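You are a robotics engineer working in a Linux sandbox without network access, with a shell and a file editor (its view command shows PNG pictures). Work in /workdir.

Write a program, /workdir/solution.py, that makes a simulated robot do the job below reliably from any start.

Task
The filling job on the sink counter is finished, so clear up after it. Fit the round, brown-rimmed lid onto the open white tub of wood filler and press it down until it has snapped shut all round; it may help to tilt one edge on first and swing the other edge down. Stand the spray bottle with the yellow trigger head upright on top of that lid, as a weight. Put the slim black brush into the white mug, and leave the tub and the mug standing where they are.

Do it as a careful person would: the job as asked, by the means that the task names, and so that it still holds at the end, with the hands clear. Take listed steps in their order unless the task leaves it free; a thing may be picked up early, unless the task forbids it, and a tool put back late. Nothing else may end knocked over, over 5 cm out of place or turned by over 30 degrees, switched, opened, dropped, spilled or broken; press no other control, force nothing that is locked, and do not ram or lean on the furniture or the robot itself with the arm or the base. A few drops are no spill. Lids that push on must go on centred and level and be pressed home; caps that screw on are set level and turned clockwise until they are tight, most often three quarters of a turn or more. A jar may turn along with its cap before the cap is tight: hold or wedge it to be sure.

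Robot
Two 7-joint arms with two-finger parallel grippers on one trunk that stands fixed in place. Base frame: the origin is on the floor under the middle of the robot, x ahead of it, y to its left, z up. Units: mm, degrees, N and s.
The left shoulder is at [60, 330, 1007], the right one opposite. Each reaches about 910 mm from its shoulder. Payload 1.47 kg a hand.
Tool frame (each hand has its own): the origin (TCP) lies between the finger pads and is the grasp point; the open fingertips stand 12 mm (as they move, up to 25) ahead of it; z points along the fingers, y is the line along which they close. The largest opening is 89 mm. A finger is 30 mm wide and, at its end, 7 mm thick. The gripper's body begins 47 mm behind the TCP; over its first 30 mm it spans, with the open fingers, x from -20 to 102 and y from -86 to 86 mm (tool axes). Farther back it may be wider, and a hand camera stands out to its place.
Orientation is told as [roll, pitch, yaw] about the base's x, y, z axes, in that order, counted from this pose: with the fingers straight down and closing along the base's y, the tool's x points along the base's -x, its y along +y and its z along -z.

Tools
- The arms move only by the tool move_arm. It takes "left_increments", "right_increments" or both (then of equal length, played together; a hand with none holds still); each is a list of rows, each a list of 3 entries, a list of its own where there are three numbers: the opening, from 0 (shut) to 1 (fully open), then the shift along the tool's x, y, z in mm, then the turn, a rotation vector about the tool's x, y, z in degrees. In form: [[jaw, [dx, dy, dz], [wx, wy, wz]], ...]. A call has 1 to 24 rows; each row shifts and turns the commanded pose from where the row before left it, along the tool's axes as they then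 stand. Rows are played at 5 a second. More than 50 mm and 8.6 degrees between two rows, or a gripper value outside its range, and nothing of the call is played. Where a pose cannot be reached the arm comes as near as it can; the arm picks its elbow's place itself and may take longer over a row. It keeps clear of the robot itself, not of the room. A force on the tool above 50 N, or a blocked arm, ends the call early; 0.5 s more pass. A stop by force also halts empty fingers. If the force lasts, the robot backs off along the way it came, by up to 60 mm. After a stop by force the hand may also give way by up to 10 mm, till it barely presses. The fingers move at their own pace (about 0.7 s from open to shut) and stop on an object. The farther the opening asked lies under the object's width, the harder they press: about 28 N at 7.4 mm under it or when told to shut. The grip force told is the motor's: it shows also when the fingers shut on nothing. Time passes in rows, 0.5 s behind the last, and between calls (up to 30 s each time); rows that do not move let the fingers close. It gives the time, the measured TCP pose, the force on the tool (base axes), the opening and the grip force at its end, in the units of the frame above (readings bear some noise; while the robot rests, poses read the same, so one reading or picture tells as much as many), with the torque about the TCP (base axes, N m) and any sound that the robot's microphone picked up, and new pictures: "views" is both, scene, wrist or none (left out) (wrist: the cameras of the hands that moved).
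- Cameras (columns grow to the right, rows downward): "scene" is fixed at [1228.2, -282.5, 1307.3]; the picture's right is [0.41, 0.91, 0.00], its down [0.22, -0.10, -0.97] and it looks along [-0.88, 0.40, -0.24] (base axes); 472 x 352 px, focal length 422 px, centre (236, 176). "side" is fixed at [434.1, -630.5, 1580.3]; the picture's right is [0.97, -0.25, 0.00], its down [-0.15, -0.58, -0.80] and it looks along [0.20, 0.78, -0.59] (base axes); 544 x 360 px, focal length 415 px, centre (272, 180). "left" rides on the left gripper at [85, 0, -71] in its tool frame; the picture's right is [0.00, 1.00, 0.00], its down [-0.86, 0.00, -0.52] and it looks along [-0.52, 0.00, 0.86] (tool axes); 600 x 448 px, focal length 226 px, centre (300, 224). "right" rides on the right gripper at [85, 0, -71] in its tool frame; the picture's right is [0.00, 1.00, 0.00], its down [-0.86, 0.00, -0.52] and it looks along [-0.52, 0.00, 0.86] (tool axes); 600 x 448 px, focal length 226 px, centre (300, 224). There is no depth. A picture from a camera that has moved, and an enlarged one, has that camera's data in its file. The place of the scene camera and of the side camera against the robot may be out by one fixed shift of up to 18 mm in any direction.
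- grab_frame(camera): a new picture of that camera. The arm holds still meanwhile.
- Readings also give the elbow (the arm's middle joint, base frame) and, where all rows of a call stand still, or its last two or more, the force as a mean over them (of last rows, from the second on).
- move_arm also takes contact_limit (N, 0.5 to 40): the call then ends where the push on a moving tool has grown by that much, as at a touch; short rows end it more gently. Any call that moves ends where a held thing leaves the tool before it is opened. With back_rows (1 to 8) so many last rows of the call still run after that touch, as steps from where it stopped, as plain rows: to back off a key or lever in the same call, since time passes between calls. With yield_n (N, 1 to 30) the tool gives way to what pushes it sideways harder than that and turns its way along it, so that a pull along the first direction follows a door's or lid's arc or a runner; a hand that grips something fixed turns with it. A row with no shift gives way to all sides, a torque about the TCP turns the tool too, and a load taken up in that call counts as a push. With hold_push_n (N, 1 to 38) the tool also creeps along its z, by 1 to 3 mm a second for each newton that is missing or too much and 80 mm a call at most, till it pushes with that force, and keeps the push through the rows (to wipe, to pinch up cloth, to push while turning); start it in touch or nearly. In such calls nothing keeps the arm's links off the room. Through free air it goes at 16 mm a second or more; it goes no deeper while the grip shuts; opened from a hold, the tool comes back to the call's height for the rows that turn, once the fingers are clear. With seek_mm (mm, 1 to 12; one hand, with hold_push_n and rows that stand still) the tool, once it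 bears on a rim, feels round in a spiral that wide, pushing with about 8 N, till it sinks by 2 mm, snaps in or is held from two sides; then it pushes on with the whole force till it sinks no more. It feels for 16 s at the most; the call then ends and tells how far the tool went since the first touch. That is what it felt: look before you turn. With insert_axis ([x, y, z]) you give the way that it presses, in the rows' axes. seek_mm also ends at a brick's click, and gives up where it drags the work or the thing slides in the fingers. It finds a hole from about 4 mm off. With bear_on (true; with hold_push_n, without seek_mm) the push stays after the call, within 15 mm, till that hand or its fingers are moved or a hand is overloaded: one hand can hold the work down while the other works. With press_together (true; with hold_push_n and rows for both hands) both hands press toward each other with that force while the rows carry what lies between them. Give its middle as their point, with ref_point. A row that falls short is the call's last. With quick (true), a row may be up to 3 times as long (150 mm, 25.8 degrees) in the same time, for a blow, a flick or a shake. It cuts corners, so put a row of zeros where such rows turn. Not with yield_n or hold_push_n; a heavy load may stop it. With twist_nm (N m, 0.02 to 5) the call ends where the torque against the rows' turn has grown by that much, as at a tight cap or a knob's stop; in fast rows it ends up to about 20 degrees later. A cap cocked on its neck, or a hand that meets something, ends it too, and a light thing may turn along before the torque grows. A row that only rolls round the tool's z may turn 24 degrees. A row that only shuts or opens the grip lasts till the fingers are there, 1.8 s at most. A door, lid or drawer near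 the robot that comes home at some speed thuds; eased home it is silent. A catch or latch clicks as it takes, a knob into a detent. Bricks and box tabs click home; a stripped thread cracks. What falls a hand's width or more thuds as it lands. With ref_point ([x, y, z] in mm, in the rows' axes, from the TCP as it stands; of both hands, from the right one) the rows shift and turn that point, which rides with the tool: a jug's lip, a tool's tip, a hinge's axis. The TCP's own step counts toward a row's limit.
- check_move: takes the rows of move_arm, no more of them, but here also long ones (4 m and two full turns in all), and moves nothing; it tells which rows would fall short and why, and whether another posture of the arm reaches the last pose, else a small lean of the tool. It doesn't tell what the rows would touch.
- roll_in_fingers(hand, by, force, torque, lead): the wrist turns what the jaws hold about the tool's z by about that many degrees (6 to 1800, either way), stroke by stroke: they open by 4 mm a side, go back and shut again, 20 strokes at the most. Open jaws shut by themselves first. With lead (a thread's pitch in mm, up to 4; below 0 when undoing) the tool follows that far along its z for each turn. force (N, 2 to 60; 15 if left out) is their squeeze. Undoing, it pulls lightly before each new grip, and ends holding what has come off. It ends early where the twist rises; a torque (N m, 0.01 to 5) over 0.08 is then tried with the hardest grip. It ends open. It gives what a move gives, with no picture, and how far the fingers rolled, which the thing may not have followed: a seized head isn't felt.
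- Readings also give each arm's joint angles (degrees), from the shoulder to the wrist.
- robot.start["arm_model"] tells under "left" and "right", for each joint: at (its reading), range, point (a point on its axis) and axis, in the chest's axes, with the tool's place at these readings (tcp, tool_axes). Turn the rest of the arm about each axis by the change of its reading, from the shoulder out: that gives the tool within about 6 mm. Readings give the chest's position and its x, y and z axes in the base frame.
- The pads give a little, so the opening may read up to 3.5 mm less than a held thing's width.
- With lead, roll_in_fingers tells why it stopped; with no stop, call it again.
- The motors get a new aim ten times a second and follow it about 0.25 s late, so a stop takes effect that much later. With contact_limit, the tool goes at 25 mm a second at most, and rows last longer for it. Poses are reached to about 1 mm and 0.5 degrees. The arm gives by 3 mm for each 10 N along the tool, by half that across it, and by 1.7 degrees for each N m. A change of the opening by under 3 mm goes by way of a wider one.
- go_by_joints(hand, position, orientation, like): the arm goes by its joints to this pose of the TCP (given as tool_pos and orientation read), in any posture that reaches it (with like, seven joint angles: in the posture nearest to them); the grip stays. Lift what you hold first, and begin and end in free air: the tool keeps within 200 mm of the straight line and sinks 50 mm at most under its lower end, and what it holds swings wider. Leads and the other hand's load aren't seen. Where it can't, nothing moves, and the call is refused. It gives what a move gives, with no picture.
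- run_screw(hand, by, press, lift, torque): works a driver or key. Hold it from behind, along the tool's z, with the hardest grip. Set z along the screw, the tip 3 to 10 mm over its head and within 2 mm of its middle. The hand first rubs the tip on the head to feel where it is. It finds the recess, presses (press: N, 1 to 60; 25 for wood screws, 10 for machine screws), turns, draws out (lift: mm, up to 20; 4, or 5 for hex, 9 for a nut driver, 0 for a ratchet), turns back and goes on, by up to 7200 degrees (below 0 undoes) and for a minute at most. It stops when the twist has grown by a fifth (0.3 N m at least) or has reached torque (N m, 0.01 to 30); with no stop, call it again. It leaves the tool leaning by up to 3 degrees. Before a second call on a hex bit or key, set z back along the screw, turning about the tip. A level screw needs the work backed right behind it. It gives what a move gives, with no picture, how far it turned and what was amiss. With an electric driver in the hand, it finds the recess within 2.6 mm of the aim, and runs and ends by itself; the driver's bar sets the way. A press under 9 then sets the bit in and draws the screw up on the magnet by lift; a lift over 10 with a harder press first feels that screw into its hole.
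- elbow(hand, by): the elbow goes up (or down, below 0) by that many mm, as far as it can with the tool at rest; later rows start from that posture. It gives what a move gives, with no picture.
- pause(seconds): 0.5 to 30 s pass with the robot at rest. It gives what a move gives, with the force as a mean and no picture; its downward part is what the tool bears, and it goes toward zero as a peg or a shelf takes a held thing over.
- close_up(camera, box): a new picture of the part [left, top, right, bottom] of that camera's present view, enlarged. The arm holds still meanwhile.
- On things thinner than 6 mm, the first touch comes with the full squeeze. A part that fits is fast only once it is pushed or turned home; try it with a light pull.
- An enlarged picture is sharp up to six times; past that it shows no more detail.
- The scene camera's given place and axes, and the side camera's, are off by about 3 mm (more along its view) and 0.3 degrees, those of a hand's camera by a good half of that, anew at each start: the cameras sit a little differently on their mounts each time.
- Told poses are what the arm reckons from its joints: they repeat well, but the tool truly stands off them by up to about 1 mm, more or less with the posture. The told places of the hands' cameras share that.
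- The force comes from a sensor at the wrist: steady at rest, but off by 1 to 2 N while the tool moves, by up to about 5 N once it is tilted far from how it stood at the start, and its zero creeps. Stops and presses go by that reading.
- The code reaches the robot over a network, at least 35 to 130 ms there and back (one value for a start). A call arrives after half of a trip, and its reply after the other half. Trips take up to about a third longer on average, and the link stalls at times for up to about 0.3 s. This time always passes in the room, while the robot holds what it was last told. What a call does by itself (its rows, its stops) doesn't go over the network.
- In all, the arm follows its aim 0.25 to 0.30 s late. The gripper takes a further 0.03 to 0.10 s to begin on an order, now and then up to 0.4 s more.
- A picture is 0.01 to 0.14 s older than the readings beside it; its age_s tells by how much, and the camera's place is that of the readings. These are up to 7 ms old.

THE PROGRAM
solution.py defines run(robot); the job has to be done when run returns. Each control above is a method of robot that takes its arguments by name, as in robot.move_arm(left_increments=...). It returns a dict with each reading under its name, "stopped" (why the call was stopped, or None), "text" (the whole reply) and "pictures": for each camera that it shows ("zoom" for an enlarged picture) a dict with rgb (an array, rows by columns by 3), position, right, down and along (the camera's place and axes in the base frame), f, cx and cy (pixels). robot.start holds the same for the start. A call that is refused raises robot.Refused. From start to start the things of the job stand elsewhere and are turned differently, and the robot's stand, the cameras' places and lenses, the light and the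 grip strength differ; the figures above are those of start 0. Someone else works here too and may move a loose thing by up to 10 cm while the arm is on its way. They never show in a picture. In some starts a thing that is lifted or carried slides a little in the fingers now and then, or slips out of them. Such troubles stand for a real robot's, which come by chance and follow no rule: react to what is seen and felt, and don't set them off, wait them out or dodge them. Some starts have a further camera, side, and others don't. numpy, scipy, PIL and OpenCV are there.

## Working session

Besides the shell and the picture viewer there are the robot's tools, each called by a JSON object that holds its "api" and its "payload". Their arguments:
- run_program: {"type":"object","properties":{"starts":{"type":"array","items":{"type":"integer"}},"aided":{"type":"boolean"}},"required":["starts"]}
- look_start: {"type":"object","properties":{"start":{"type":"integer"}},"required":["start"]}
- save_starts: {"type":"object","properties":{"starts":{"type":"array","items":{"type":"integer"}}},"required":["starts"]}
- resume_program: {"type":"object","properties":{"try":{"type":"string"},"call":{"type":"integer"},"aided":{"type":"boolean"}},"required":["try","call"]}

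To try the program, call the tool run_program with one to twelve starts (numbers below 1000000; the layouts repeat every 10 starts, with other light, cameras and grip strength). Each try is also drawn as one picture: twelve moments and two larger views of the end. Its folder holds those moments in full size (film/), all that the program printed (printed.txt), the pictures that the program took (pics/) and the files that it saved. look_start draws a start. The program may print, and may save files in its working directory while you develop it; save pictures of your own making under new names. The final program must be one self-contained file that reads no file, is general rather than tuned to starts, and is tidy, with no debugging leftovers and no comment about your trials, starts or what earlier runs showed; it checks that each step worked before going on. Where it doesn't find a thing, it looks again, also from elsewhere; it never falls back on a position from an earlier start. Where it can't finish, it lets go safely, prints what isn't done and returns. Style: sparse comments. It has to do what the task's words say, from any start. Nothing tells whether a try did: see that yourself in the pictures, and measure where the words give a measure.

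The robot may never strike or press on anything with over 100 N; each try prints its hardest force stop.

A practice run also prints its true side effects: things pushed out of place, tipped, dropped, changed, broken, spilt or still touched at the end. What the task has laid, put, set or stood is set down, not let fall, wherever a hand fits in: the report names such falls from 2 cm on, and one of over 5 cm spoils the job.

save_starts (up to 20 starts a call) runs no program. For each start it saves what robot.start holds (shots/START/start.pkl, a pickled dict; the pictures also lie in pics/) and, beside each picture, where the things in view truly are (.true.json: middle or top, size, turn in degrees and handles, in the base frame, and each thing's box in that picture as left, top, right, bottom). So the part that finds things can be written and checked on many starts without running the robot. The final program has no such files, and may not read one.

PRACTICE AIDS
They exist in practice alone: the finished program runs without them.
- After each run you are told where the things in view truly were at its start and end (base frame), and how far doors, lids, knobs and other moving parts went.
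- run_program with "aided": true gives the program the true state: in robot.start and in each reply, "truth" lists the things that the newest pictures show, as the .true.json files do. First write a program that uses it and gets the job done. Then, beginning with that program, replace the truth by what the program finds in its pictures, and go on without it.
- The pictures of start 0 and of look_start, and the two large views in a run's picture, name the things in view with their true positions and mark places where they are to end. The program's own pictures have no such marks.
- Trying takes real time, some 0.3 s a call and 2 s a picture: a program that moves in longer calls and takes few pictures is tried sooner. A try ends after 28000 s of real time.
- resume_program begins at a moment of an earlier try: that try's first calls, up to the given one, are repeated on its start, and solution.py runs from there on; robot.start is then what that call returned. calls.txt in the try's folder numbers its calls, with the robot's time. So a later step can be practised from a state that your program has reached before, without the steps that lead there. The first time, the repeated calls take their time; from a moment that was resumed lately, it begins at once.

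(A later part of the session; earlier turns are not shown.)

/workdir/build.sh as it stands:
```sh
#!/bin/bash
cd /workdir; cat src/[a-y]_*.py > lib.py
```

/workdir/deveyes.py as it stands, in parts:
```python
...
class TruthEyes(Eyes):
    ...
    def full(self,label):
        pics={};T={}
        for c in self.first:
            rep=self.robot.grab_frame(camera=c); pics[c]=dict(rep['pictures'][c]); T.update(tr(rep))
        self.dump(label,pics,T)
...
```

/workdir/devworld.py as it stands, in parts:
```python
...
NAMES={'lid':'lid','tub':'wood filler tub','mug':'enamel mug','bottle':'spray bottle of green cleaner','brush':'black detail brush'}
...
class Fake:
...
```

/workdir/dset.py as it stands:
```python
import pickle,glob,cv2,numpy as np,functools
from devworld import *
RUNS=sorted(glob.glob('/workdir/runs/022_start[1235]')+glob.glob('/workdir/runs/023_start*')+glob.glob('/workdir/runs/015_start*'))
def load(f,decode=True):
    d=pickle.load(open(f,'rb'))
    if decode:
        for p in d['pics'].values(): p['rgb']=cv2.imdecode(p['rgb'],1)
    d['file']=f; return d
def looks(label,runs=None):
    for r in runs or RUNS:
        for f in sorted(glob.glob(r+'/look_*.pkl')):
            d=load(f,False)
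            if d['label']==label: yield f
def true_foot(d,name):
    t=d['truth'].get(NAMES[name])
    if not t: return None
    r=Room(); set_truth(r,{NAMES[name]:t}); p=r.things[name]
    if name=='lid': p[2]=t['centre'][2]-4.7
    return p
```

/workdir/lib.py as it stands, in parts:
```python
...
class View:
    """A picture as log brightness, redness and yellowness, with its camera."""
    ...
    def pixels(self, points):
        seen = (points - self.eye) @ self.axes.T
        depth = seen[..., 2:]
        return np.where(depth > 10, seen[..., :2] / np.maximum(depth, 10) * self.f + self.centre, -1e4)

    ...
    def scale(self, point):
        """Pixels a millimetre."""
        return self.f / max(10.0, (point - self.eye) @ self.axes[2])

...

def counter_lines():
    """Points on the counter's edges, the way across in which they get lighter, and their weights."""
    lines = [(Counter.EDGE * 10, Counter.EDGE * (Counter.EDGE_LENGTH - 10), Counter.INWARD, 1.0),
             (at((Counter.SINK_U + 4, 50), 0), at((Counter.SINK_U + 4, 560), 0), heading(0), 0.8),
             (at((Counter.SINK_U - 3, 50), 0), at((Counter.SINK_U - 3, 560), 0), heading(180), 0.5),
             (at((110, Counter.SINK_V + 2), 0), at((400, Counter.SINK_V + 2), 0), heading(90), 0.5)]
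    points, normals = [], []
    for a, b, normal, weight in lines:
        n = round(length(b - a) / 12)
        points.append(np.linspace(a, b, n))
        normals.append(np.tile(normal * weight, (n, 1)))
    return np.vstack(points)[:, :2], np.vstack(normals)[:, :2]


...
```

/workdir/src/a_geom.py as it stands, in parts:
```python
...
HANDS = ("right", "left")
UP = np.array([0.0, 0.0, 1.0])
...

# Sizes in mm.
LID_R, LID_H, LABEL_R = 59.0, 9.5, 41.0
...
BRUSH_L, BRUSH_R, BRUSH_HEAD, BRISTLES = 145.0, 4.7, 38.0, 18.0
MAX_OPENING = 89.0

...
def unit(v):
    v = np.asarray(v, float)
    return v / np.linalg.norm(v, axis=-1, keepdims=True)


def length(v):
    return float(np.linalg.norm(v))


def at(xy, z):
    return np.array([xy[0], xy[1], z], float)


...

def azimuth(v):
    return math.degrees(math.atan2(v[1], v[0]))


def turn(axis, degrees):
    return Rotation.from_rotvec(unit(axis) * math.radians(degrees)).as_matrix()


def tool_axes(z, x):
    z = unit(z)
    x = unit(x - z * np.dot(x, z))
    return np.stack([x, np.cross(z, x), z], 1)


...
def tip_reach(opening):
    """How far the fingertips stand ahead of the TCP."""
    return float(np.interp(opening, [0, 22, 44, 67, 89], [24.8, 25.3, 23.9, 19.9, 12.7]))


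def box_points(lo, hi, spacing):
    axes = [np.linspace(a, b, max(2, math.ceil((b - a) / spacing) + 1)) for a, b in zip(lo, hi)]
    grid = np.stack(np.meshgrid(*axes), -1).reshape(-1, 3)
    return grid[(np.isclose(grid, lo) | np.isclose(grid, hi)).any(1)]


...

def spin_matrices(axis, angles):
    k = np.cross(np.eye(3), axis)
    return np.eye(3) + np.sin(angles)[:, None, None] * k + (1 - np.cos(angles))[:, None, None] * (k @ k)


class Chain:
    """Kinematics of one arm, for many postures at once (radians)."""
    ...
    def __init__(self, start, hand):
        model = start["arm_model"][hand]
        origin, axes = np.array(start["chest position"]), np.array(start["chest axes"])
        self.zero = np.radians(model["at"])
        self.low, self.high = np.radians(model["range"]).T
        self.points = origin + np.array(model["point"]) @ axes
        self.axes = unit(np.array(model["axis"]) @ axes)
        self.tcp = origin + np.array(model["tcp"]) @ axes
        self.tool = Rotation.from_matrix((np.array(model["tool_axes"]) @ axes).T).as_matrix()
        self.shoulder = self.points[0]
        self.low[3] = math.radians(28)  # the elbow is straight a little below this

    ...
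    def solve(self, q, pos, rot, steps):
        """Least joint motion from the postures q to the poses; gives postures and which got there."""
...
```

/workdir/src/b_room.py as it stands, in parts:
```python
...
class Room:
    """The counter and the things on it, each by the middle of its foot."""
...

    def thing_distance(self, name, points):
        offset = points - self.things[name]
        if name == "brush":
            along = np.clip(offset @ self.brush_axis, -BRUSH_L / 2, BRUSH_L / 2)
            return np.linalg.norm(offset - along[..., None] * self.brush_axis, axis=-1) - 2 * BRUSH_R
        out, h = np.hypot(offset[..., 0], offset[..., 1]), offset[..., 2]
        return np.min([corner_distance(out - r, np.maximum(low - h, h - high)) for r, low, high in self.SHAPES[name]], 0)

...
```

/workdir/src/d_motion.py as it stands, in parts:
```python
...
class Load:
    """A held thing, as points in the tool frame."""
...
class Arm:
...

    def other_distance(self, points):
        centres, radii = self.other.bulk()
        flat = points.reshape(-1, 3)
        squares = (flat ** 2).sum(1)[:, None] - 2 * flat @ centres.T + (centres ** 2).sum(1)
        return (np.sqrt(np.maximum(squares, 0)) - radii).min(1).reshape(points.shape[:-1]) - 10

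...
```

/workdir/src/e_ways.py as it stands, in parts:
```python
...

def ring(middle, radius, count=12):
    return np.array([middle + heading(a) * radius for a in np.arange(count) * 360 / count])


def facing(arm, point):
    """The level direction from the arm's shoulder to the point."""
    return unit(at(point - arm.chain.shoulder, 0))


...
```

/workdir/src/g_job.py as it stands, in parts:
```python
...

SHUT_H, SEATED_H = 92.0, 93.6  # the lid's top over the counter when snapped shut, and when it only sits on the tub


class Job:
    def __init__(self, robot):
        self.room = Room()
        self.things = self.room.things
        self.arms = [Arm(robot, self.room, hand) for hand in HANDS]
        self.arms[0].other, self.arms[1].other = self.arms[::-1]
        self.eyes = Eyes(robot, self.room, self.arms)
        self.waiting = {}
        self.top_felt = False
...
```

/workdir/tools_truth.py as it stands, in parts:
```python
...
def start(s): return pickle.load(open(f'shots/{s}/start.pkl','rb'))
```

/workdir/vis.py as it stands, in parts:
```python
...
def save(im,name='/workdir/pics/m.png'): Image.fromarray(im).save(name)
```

View /workdir/pics/m.png

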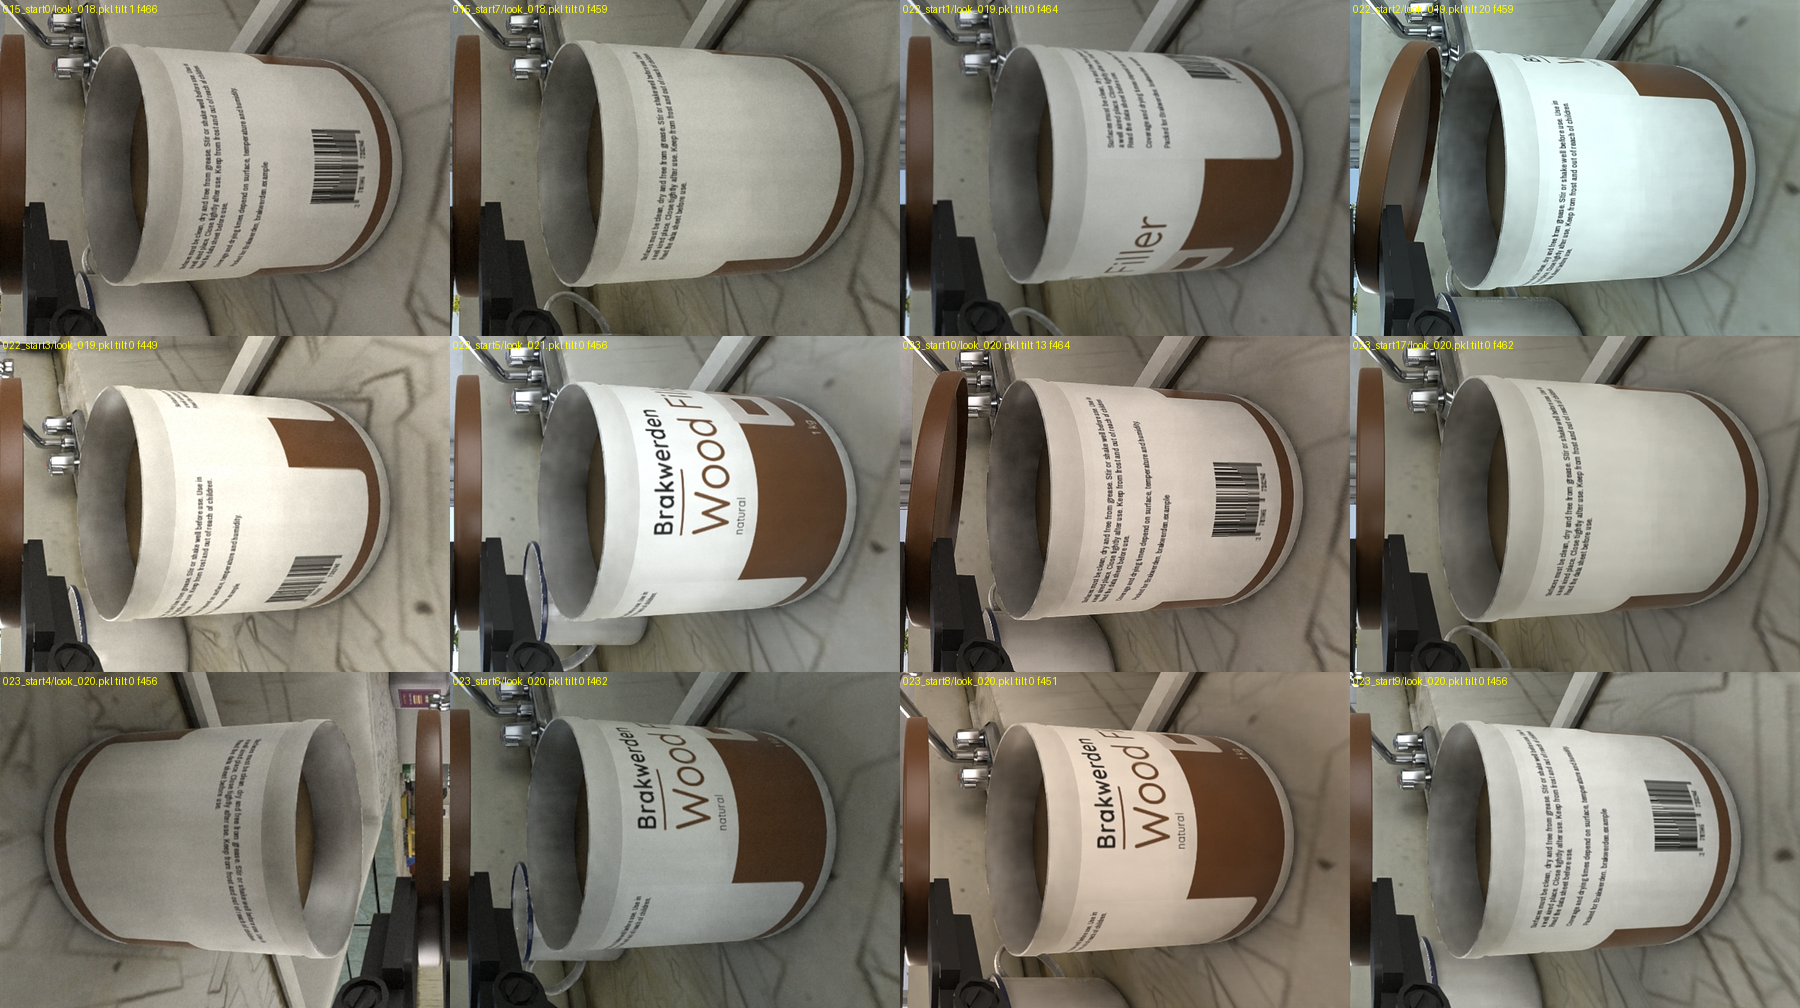

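```bash
cd /workdir && python - <<'EOF'
from dset import *
from PIL import Image
def rect(p,foot,W,h0,h1,mm,side=None):
    v=View(p,False); to=unit(at(v.eye-foot,0)); le=np.cross(UP,to) if side is None else side
    a,b=np.meshgrid(np.arange(-W,W,mm),np.arange(h1,h0,-mm)); P=foot+a[...,None]*le+b[...,None]*UP
    im=cv2.remap(p['rgb'],(v.pixels(P)-.5).astype(np.float32),None,cv2.INTER_LINEAR)
    for x in range(-W,W,10): im[:8 if x else 25,int((x+W)/mm)]=(255,0,0)
    for y in range(h0,h1,10): im[min(int((h1-y)/mm),len(im)-1),:8 if y%50 else 20]=(255,0,0)
    cv2.putText(im,'el%.0f az%.0f'%(math.degrees(math.asin(unit(v.eye-foot-UP*(h0+h1)/2)[2])),azimuth(to)),(25,40),0,.5,(255,255,0))
    return im
out=[]
for f in looks('bottle'):
    d=load(f,False); t=d['truth'].get(NAMES['bottle'])
    if not t or t['tilt']>0 or any(a['load'] for a in d['arms'].values()): continue
    foot=true_foot(d,'bottle')
    for c,p in d['pics'].items():
        v=np.array(p['position'])-foot-UP*260; el=math.degrees(math.asin(unit(v)[2])); rel=(azimuth(v)-t['yaw']+180)%360-180
        out.append((f,c,el,rel,p['f']/length(v)))
sel=[]
for want in (-90,-60,90,120,180,150,30,0):
    o=[x for x in out if abs(x[2])<30 and abs((x[3]-want+180)%360-180)<20]
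    if o: sel.append(max(o,key=lambda x:min(x[4],2.5)+(x[1] in HANDS)*.5-abs(x[2])*.02)); print(want,sel[-1])
ims=[]
for f,c,*_ in sel:
    d=load(f); ims.append(rect(d['pics'][c],true_foot(d,'bottle'),60,140,310,.33))
ims+=[ims[0]*0]*(-len(ims)%4)
Image.fromarray(np.vstack([np.hstack(ims[i:i+4]) for i in range(0,len(ims),4)])).save('pics/m.png')
EOF
```

```text
-90 ('/workdir/runs/022_start1/look_026.pkl', 'right', 4.546427303513536, -92.54813088814151, 2.0802947795666147)
-60 ('/workdir/runs/023_start9/look_027.pkl', 'right', 4.671653882909877, -60.752457487412855, 2.0424703731156284)
180 ('/workdir/runs/023_start4/look_047.pkl', 'left', 4.59372620691354, 174.66613739427936, 1.332271879442438)
30 ('/workdir/runs/015_start0/look_026.pkl', 'scene', 0.8357956729493827, 19.033190366914397, 1.0193233777386086)
0 ('/workdir/runs/015_start0/look_026.pkl', 'scene', 0.8357956729493827, 19.033190366914397, 1.0193233777386086)
```

View /workdir/pics/m.png

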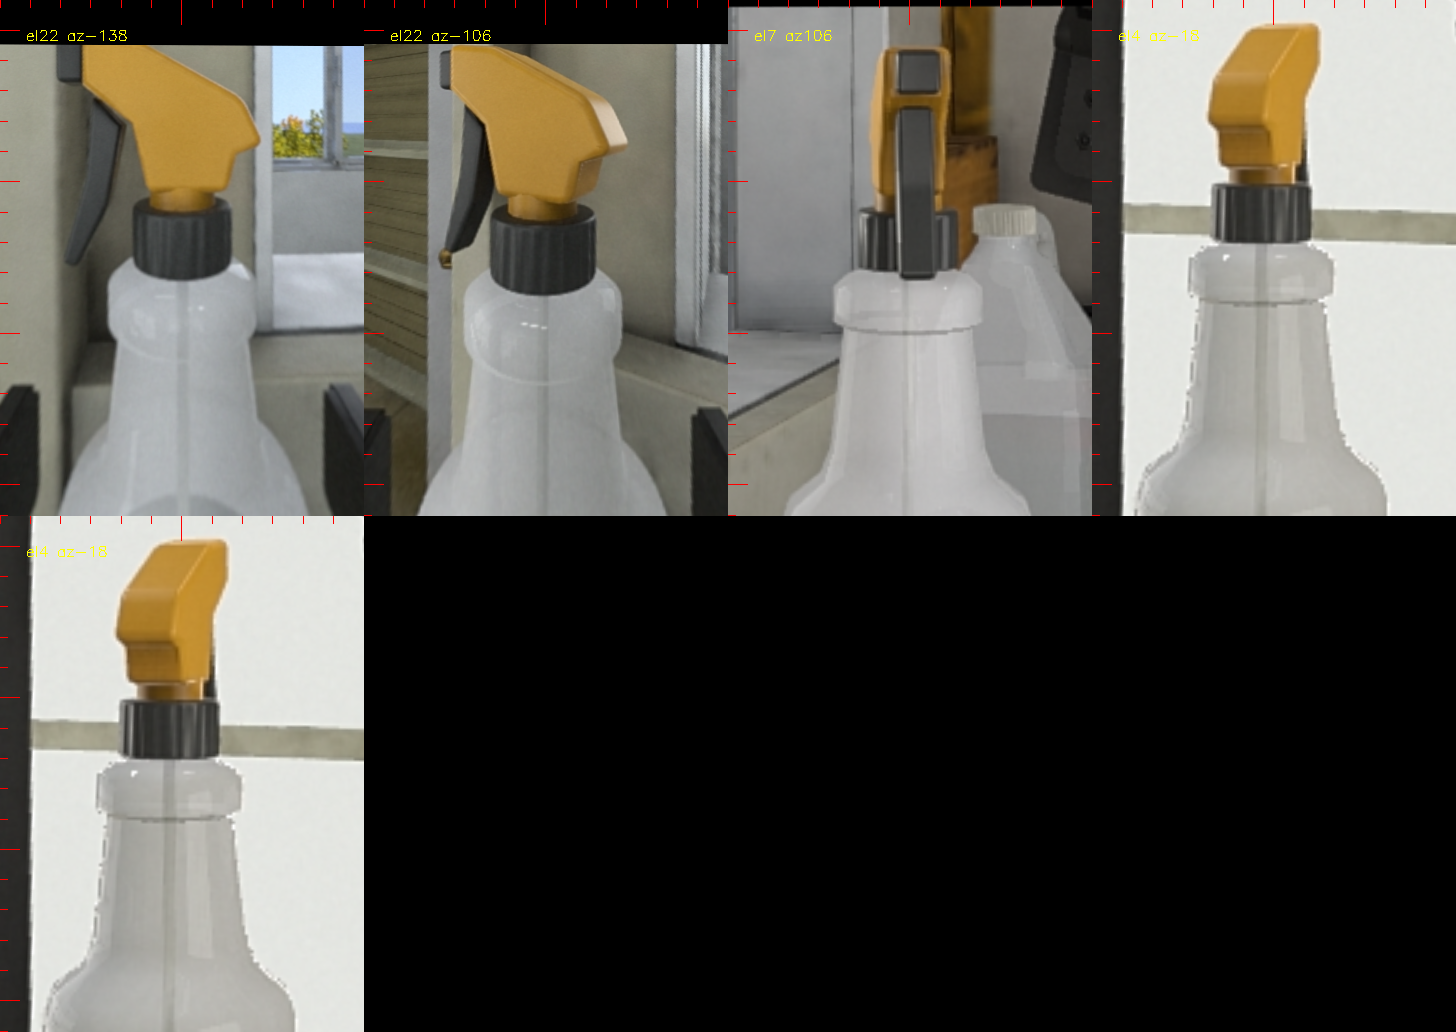

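```bash
cd /workdir && python - <<'EOF'
s=open('src/c_vision.py').read()
i=s.index("def counter_lines")
open('src/c_zcounter.py','w').write("\n\n"+s[i:])
EOF
cat > src/c_vision.py <<'EOF'


# ---------------------------------------------------------------- vision

# Weights of log brightness, redness and yellowness.
TINTS = {"dark": (-0.7, 0, 0), "brown": (-0.3, 0.9, 0.4), "tan": (0, 1.0, 1.0), "yellow": (0, 0.3, 0.7),
         "blue": (-0.6, 0, -0.4)}


class View:
    """A picture with its camera; doubt is how far that camera may stand from where it is told to."""

    def __init__(self, picture, camera=None, doubt=2.0):
        self.camera, self.doubt = camera, doubt
        self.eye = np.asarray(picture["position"], float)
        self.axes = np.array([picture["right"], picture["down"], picture["along"]], float)
        self.f, self.centre = picture["f"], np.array([picture["cx"], picture["cy"]], float)
        self.rgb, self.size = picture["rgb"], np.array(picture["rgb"].shape[1::-1])
        self.nearest = np.full(self.rgb.shape[:2], 1e4, np.float32)
        self.fields = {}

    @functools.cached_property
    def image(self):
        red, green, blue = np.moveaxis(np.log(self.rgb.astype(np.float32) + 6), -1, 0)
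        return np.dstack([(red + green + blue) / 3, red - green, green - blue])

    def pixels(self, points):
        seen = (points - self.eye) @ self.axes.T
        depth = seen[..., 2:]
        return np.where(depth > 10, seen[..., :2] / np.maximum(depth, 10) * self.f + self.centre, -1e4)

    def scale(self, point):
        """Pixels a millimetre."""
        return self.f / max(10.0, (point - self.eye) @ self.axes[2])

    def hide(self, solids):
        """Note where these convex solids cover the picture, and how near they are."""
        for solid in sorted(solids, key=lambda solid: -np.linalg.norm(solid - self.eye, axis=1).min()):
            seen = (solid - self.eye) @ self.axes.T
            if (seen[:, 2] > 10).mean() > 0.5:
                pixels = np.clip(seen[:, :2] / np.maximum(seen[:, 2:], 5) * self.f + self.centre, -2e4, 2e4)
                cv2.fillConvexPoly(self.nearest, cv2.convexHull(pixels.astype(np.int32)), np.linalg.norm(seen, axis=1).min())

    def field(self, tint, blur):
        """The tint's step across each pixel, along columns and rows, and how near what hides that pixel is."""
        blur = max(0.8, 1.25 ** round(math.log(blur, 1.25)))
        if (tint, blur) not in self.fields:
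            smooth = cv2.GaussianBlur(self.image @ np.float32(TINTS[tint]), (0, 0), min(blur, 25))
            steps = [cv2.Sobel(smooth, -1, *order, scale=0.31 * math.hypot(blur, 0.8)) for order in ((1, 0), (0, 1))]
            self.fields[tint, blur] = np.dstack(steps + [self.nearest])
        return self.fields[tint, blur]

    def plan(self, middle, reach, cell):
        """The brightness of the level plane through middle as seen from above, and where it is in view."""
        steps = np.arange(-round(reach / cell), round(reach / cell) + 1) * cell
        places = middle + np.stack([*np.meshgrid(steps, steps, indexing="ij"), np.zeros((len(steps),) * 2)], -1)
        smooth = cv2.GaussianBlur(self.image[..., 0], (0, 0), max(0.4, 0.45 * cell * self.scale(middle)))
        found = look_up(np.dstack([smooth, self.nearest]), self.pixels(places))
        return found[..., 0], found[..., 1] > np.linalg.norm(places - self.eye, axis=2)


def look_up(image, pixels):
    return cv2.remap(image, (pixels - 0.5).astype(np.float32), None, cv2.INTER_LINEAR, borderValue=0)


# An outline is a list of edges as they show from an eye, all in the thing's own axes. An edge is (points along it,
# a point on the side where the tint is stronger, the tint, how far it lies from the points away from that side).

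def arc(eye, radius, height, first, last, step=15):
    """Points on a level circle, between these bearings counted from the eye's."""
    angles = np.radians(azimuth(eye) + np.linspace(first, last, round((last - first) / step) + 1))
    return np.stack([radius * np.cos(angles), radius * np.sin(angles), np.full(len(angles), height)], 1)


def flanks(eye, radius, low, high, tint, count=3):
    """The two sides of an upright cylinder."""
    graze = math.degrees(math.acos(min(1.0, radius / length(eye[:2]))))
    feet = arc(eye, radius, 0, -graze, graze, 2 * graze) if graze > 1 else []
    return [(foot + np.linspace(low, high, count)[:, None] * UP, UP * (low + high) / 2, tint, 0) for foot in feet]


def lid_outline(eye):
    middle, near, far = UP * LID_H / 2, (-67, 67), (105, 255)
    edges = [(arc(eye, LID_R, LID_H - 0.4, *(far if eye[2] > LID_H else near)), middle, "brown", 0),
             (arc(eye, LID_R, 0, *(near if eye[2] > 0 else far)), middle, "brown", 0)]
    if eye[2] > LID_H + 0.2 * length(eye[:2]):
        label = arc(eye, LABEL_R, LABEL_H, 0, 345)
        edges.append((label, label * [1.1, 1.1, 1], "brown", 0))
    return edges + flanks(eye, LID_R, 1.5, LID_H - 2, "brown", 2)


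def band_outline(eye):
    """The brown band round the tub's foot."""
    bottom, top = arc(eye, *BAND[0], -66, 66, 11), arc(eye, *BAND[1], -66, 66, 16)
    return [(bottom, bottom + UP, "brown", 0), (top, top - UP, "brown", 0)]


def tub_outline(eye):
    def within(points, radius, height):
        crossing = points + (eye - points) * ((height - points[:, 2]) / (eye[2] - points[:, 2]))[:, None]
        return points[np.hypot(crossing[:, 0], crossing[:, 1]) < radius - 1.5]

    edges = band_outline(eye)
    if eye[2] > TUB_H + 5:
        filler, lip = within(arc(eye, *FILLER, 5, 355, 10), *LIP), within(arc(eye, *LIP, -85, 85, 10), *FILLER)
        edges += [(points, points * [0.9, 0.9, 1], "tan", 0) for points in (filler, lip) if len(points) > 1]
    return edges


def shut_outline(eye):
    """The lid on the tub, from the lid's foot."""
    drop = UP * (SHUT_H - LID_H)
    return lid_outline(eye) + [(points - drop, side - drop, *rest) for points, side, *rest in band_outline(eye + drop)]


def mug_outline(eye):
    rim = arc(eye, *MUG_RIM, 0, 348, 12)
    return [(rim, rim * [grow, grow, 1], "blue", 1.7) for grow in (0.9, 1.1)]


def bottle_outline(eye):
    """The yellow head, whose trigger points along x, and the black collar under it."""
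    corners = np.array([[x, y, h] for x, h in HEAD for y in (-11, 11)])
    ray = unit(UP * 270 - eye)
    plane = tool_axes(ray, UP + [0.01, 0, 0])[:, :2]
    flat = (corners - eye) @ plane / ((corners - eye) @ ray)[:, None]
    hull = corners[cv2.convexHull(flat.astype(np.float32), returnPoints=False)[:, 0]]
    edges = [(np.linspace(a, b, 2 + round(length((b - a) @ plane) / 7) + 1)[1:-1], UP * 270, "yellow", 0)
             for a, b in zip(hull, np.roll(hull, 1, 0)) if length((b - a) @ plane) > 11]
    radius, low, high = COLLAR
    foot = arc(eye, radius, low, -60, 60, 20)
    return edges + [(foot, foot + UP, "dark", 0)] + flanks(eye, radius, low + 3, high - 3, "dark", 4)


def brush_outline(eye):
    """The brush lies along x with its head forward and its bristles to the right."""
    end, neck, edges = BRUSH_L / 2, BRUSH_L / 2 - BRUSH_HEAD, []
    along, aside = np.eye(3)[:2]
    for side, last in ((1, end - 4), (-1, neck - 8)):
        shaft = np.linspace(5 - end, last, round((last + end) / 9))[:, None] * along
        edges.append((shaft, shaft - aside * side, "dark", BRUSH_R - 0.3))
    tips = np.linspace([neck + 5, -BRISTLES, 0], [end - 5, -BRISTLES, 0], 5)
    edges.append((tips, tips + aside, "dark", 1.0))
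    for x, first, last, inward in ((-end, 2, -2, 1), (end, 2, -13, -1), (neck, -8, -14, 1)):
        points = np.linspace([x, first, 0], [x, last, 0], 3)
        edges.append((points, points + along * inward, "dark", 3 * abs(unit(eye)[0])))
    return edges


class Probes:
    """Points on an outline in one view, with the way across it in the picture."""

    def __init__(self, view, outline, pose):
        self.view, (origin, axes) = view, pose
        local, normals, self.tints, offsets = [], [], [], []
        for points, side, tint, offset in outline((view.eye - origin) @ axes):
            pixels = view.pixels(origin + points @ axes.T)
            normal = np.gradient(pixels, axis=0)[:, ::-1] * [1, -1]
            normal /= np.linalg.norm(normal, axis=1, keepdims=True) + 1e-9
            normal *= np.sign(np.sum(normal * (view.pixels(origin + side @ axes.T) - pixels), 1))[:, None]
            local, normals = local + [points], normals + [normal]
            self.tints, offsets = self.tints + [tint] * len(points), offsets + [offset] * len(points)
        self.local, self.normals, self.offsets = np.vstack(local), np.vstack(normals), np.array(offsets, float)
        self.points = origin + self.local @ axes.T
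        middle = self.points.mean(0)
        self.scale, self.range = view.scale(middle), length(middle - view.eye)

    def read(self, pixels, blur):
        """At rows of pixels, one for each probe: the step across the outline, the whole step, and whether in view."""
        found = np.empty(pixels.shape[:2] + (3,), np.float32)
        for tint in set(self.tints):
            chosen = np.array(self.tints) == tint
            found[:, chosen] = look_up(self.view.field(tint, blur), pixels[:, chosen])
        across = found[..., 0] * self.normals[:, 0] + found[..., 1] * self.normals[:, 1]
        return across, np.hypot(found[..., 0], found[..., 1]), found[..., 2] > self.range

    def place(self, points, blur):
        """Where the edges show at this blur; those of a thin line spread with it."""
        spread = np.where(self.offsets > 1.5, np.maximum(self.offsets * self.scale, 1.1 * blur), self.offsets * self.scale)
        return self.view.pixels(points) - self.normals * spread[:, None]

    def score(self, shifts, cell):
        """For each shift of the thing, how well the probes agree in sum, and how many are in view."""
        blur = max(0.8, 0.55 * cell * self.scale)
        across, whole, seen = self.read(self.place(shifts[:, None] + self.points, blur), blur)
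        agree = across * np.abs(across) / ((whole + 0.1) * (whole + 1e-3))
        return (agree * seen).sum(1) / len(self.local), seen.mean(1)

    def measure(self, reach):
        """How many pixels off each probe the nearest fitting edge is, how clear it is, and which are in view."""
        reach = max(2.0, reach * self.scale)
        blur, steps = max(0.8, min(reach / 4, 0.5 * self.scale + reach / 10)), np.linspace(-reach, reach, 21)
        across, whole, seen = self.read(self.place(self.points, blur) + steps[:, None, None] * self.normals, blur)
        worth = np.maximum(across, 0) ** 3 / (whole ** 2 + 1e-6) * (1 - 0.6 * (steps[:, None] / reach) ** 2)
        best, each = worth[1:-1].argmax(0) + 1, np.arange(len(self.local))
        before, peak, after = (across[best + k, each] for k in (-1, 0, 1))
        bend = np.minimum(before + after - 2 * peak, -1e-6)
        off = steps[best] + np.clip((before - after) / (2 * bend), -1.5, 1.5) * (steps[1] - steps[0])
        clear = np.clip(worth[best, each] / 0.15 - 0.2, 0, 1) * (peak > 0.9 * np.maximum(before, after))
        return off, clear * seen.all(0), seen.all(0)


def search(views, outline, middle, reach, turns=(0,), cell=4.0, allowed=None):
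    """The likeliest places on the level plane round middle: (score, place, turn, each view's shift), best first."""
    tile = 33
    count = max(1, round(2 * reach / cell / tile))
    tile = math.ceil(2 * reach / cell / count)
    steps = (np.arange(count * tile) - (count * tile - 1) / 2) * cell
    places = middle + np.stack([*np.meshgrid(steps, steps, indexing="ij"), np.zeros((len(steps),) * 2)], -1)
    wanted = np.ones(places.shape[:2], bool) if allowed is None else allowed(places)
    sums, seen = np.zeros((2, len(views), len(turns)) + places.shape[:2], np.float32)
    for i, j in itertools.product(range(0, len(steps), tile), repeat=2):
        part = np.s_[i:i + tile, j:j + tile]
        centre = places[part].mean((0, 1))
        for v, view in enumerate(views if wanted[part].any() else []):
            if np.all(np.abs(view.pixels(centre) - view.size / 2) < view.size / 2 + (tile * cell + 100) * view.scale(centre)):
                for t, degrees in enumerate(turns):
                    found = Probes(view, outline, (centre, turn(UP, degrees))).score((places[part] - centre).reshape(-1, 3), cell)
                    sums[v, t][part], seen[v, t][part] = (a.reshape(tile, tile) for a in found)
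    slack = [round(1.5 * view.doubt / cell + 0.2) for view in views]
    merit = sums - 0.25 * seen
    total = sum(ndimage.maximum_filter(merit[v], (1, 2 * k + 1, 2 * k + 1)) * 0.8 + merit[v] * 0.2 for v, k in enumerate(slack))
    total = np.where(wanted, total, -9)
    peaks = []
    for _ in range(3):
        t, i, j = np.unravel_index(total.argmax(), total.shape)
        if total[t, i, j] <= 0:
            break
        shifts = []
        for v, k in enumerate(slack):
            part = np.s_[max(i - k, 0):i + k + 1, max(j - k, 0):j + k + 1]
            near = places[part].reshape(-1, 3) - places[i, j]
            shifts.append(near[(merit[v, t][part].ravel() - 0.002 * np.linalg.norm(near, axis=1)).argmax()])
        peaks.append((total[t, i, j], places[i, j], turns[t], np.array(shifts)))
        total[:, np.linalg.norm(places - places[i, j], axis=2) < 25] = -9
    return peaks


def fit(views, parts, start, doubts, shifts, reaches=(6, 4, 2.5, 1.5, 1.5)):
    """Fit outlines to the edges in all views at once, each view with a shift of its own.

    parts(x) gives the outlines with their poses. Gives x, the shifts, and for each view and outline the shares of the
    probes that are in view and that lie on an edge.
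    """
    n = len(start)
    x = np.concatenate([start, np.ravel(shifts)]).astype(float)
    prior = np.concatenate([start, np.zeros(3 * len(views))])
    stiffness = np.concatenate([doubts, np.repeat([view.doubt for view in views], 3)]) ** -2.0
    for reach in reaches:
        normal, pull, shares = np.diag(stiffness), stiffness * (prior - x), []
        nudged = [parts(x[:n] + 0.01 * step) for step in np.eye(n)]
        for v, view in enumerate(views):
            own = slice(n + 3 * v, n + 3 * v + 3)
            for k, (outline, (origin, axes)) in enumerate(parts(x[:n])):
                probes = Probes(view, outline, (origin + x[own], axes))
                off, clear, seen = probes.measure(reach)
                base = view.pixels(probes.points)
                slope = np.stack([np.sum((view.pixels(probes.points + step * 0.01) - base) * probes.normals, 1) / 0.01
                                  for step in np.eye(3)], 1)
                rows = np.zeros((len(off), len(x)))
                rows[:, own] = slope
                for i, moved in enumerate(nudged):
                    motion = moved[k][1][0] - origin + probes.local @ (moved[k][1][1] - axes).T
                    rows[:, i] = np.sum(slope * motion, 1) / 0.01
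                noise = math.hypot(0.6, 0.4 * probes.scale)
                weight = clear / (noise ** 2 * (1 + (off / max(1.0, 0.4 * reach * probes.scale)) ** 2)) * 25 / len(off)
                normal += rows.T @ (rows * weight[:, None])
                pull += rows.T @ (weight * off)
                shares.append((seen.mean(), np.mean(clear * (np.abs(off) < 1.7 * noise))))
        x += np.linalg.solve(normal, pull)
    return x[:n], x[n:].reshape(-1, 3), np.reshape(shares, (len(views), -1, 2))
EOF
python - <<'EOF'
p='/workdir/src/a_geom.py'; s=open(p).read()
a=s.index("# Sizes in mm."); b=s.index("MAX_OPENING = ")
s=s[:a]+'''# Sizes in mm; a pair is a circle's radius and height.
LID_R, LID_H, LABEL_R, LABEL_H = 59.0, 9.5, 41.0, 8.0
TUB_R, TUB_H = 55.0, 89.0
BAND, FILLER, LIP = ((50.0, 4.0), (50.3, 10.0)), (52.5, 65.0), (54.0, 89.0)
SHUT_H, SEATED_H = 92.0, 93.6  # the lid's top over the counter when snapped shut, and when it only sits on the tub
MUG_R, MUG_H, MUG_RIM = 42.0, 80.0, (41.0, 78.5)
BOTTLE_R, BOTTLE_H, COLLAR = 42.0, 297.0, (16.3, 222.0, 241.0)
HEAD = ((11, 247), (-13, 247), (-26, 263), (-20, 278), (20, 295), (31, 295), (31, 283))
BRUSH_L, BRUSH_R, BRUSH_HEAD, BRISTLES = 145.0, 4.7, 38.0, 18.0
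'''+s[b:]
open(p,'w').write(s)
p='/workdir/src/g_job.py'; s=open(p).read()
a=s.index("SHUT_H, SEATED_H ="); b=s.index("class Job")
s=s[:a]+s[b:]; open(p,'w').write(s)
EOF
./build.sh; ls src; python -c "import lib"
```

```text
__pycache__
a_geom.py
b_room.py
c_vision.py
c_zcounter.py
d_motion.py
e_ways.py
f_eyes.py
g_job.py
```

```bash
cd /workdir && python - <<'EOF'
p='src/d_motion.py'; s=open(p).read()
s=s.replace('''    def other_distance(self''','''    def solids(self):
        """Convex sets of points that cover the arm and its hand."""
        ball = unit(box_points((-1, -1, -1), (1, 1, 1), 1))
        balls = [centre + ball * radius for centre, radius in zip(self.chain.balls(self.posture[None])[0][0], Chain.RADII)]
        links = [np.vstack(balls[i:i + 2]) for i in (0, 1, 2, 3, 4, 5, 6, 8, 9)]
        return links + [self.pos + part @ self.rot.T for part in hand_solids(self.opening)]

    def other_distance(self''')
open(p,'w').write(s)
p='src/a_geom.py'; s=open(p).read()
s=s.replace('''def spin_matrices''','''def hand_solids(opening):
    """The hand's convex parts, in the tool frame."""
    half, tip = opening / 2, tip_reach(opening)
    parts = [box_points((-28, -55, -70), (30, 55, -45), 200), box_points((-34, -55, -165), (37, 55, -70), 200),
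             box_points((40, -19, -115), (112, 19, -66), 200)]
    for flip in ([1, 1, 1], [1, -1, 1]):
        parts.append(np.vstack([box_points((-16, half - 1, tip), (16, half + 8, tip + 1), 200),
                                box_points((-16, half - 1, tip - 45), (16, half + 16, tip - 13), 200)]) * flip)
        parts.append(np.vstack([box_points((-16, half - 1, tip - 60), (16, half + 20, tip - 32), 200),
                                box_points((-9, 40, -75), (9, 58 + 0.38 * opening, tip - 60), 200)]) * flip)
    return parts


def spin_matrices''')
open(p,'w').write(s)
p='src/b_room.py'; s=open(p).read()
s=s.replace('''    def thing_distance(self''','''    def solids(self, skip):
        """Convex sets of points that cover the standing things."""
        return [np.vstack([ring(foot + UP * h, r) for h in heights]) for name, foot in self.things.items()
                if name not in skip for r, *heights in self.SHAPES.get(name, []) if r < 70]

    def thing_distance(self''')
open(p,'w').write(s)
p='src/e_ways.py'; s=open(p).read()
a=s.index("def ring("); b=s.index("def facing"); r=s[a:b]; open(p,'w').write(s[:a]+s[b:])
p='src/a_geom.py'; s=open(p).read(); s=s.replace("def azimuth(",r+"def azimuth("); open(p,'w').write(s)
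EOF
./build.sh
cat >> dset.py <<'EOF'
import tools_truth as tt, os
@functools.lru_cache(None)
def start_of(run): return pickle.load(open(run+'/start.pkl','rb'))
def world(d):
    S=start_of(os.path.dirname(d['file'])); room=Room(); arms=[Arm(Fake(S),room,h) for h in HANDS]
    for a in arms:
        st=d['arms'][a.hand]; a.pos,a.rot,a.opening,a.posture=st['pos'],st['rot'],st['opening'],st['posture']
        if st['load']: a.load=Load(st['load'][0],np.zeros((1,3)),(a.pos,a.rot)); a.load.points=st['load'][1]
    arms[0].other,arms[1].other=arms[1],arms[0]
    room.things.update(d['things']); room.brush_axis=d['axis']
    for k in list(room.things):
        p=true_foot(d,k)
        if p is not None: room.things[k]=p
    return room,arms
def views_of(d,name,cams=None):
    room,arms=world(d); out=[]
    skip={'lid':('lid','tub'),'tub':('lid','tub')}.get(name,(name,))
    for c,p in d['pics'].items():
        if cams and c not in cams: continue
        v=View(p,c,2.0 if c in HANDS else 10.0); v.hide(arms[0].solids()+arms[1].solids()+room.solids(skip)); out.append(v)
    return out
def true_pose(d,name):
    p=true_foot(d,name)
    if p is None: return None
    t=d['truth'][NAMES[name]]; yaw=t['yaw']+(180 if name=='bottle' else 0)
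    if t['tilt']>1 or any(a['load'] and a['load'][0]==name for a in d['arms'].values()): return None
    out={'lid':lid_outline,'tub':tub_outline,'mug':mug_outline,'bottle':bottle_outline,'brush':brush_outline}[name]
    if name=='lid' and p[2]>1000: out=shut_outline
    if name=='lid': p[2]=945 if p[2]<1000 else t['foot_top_z'][0]+.3
    if name=='brush' and t['foot_top_z'][0]>950: return None
    return out,p,yaw
def draw(v,outline,pose,size=(450,336),text=''):
    im=v.rgb.copy(); pr=Probes(v,outline,pose); off,clear,seen=pr.measure(1.5); px=pr.place(pr.points,.8)
    im[v.nearest<pr.range]=(im[v.nearest<pr.range]*.6+[0,0,100]).astype(np.uint8)
    for p,n,o,c,s in zip(px,pr.normals,off,clear,seen):
        if abs(p).max()>3000: continue
        col=(0,255,0) if c>.5 and abs(o)<1.7*math.hypot(.6,.4*pr.scale) else (255,0,0) if s else (120,120,255)
        cv2.line(im,tuple(np.int32((p-.5)*16)),tuple(np.int32((p-.5+n*5)*16)),col,1,cv2.LINE_AA,4)
    im=cv2.resize(im,size,interpolation=cv2.INTER_AREA); cv2.putText(im,text,(3,14),0,.45,(255,255,0)); return im
def sheet(ims,n=4,f='/workdir/pics/m.png'):
    ims=list(ims); ims+=[ims[0]*0]*(-len(ims)%n)
    cv2.imwrite(f,np.vstack([np.hstack(ims[i:i+n]) for i in range(0,len(ims),n)])[...,::-1])
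EOF
cat > t_over.py <<'EOF'
from dset import *
import sys,random
name=sys.argv[1]; fs=list(looks(name)); random.seed(int(sys.argv[2])); random.shuffle(fs); ims=[]
for f in fs:
    d=load(f); tp=true_pose(d,name)
    if not tp: continue
    out,p,yaw=tp; vs=views_of(d,name,sys.argv[3:] or None); R=turn(UP,yaw)
    pk=search(vs,out,p,8,(yaw,),2.0)
    x,sh,shares=fit(vs,lambda x:[(out,(at(x,p[2]),R))],p[:2],[.3,.3],pk[0][3]+pk[0][1]-p if pk else np.zeros((len(vs),3)))
    for v,s,q in zip(vs,sh,shares): ims.append(draw(v,out,(at(x,p[2])+s,R),(600,448),f[14:-4]+' '+v.camera+' %s %s'%(s,np.round(q[0]*100))))
    if len(ims)>=9: break
sheet(ims[:9],3)
EOF
python t_over.py tub 1
```

```text
(no output)
```

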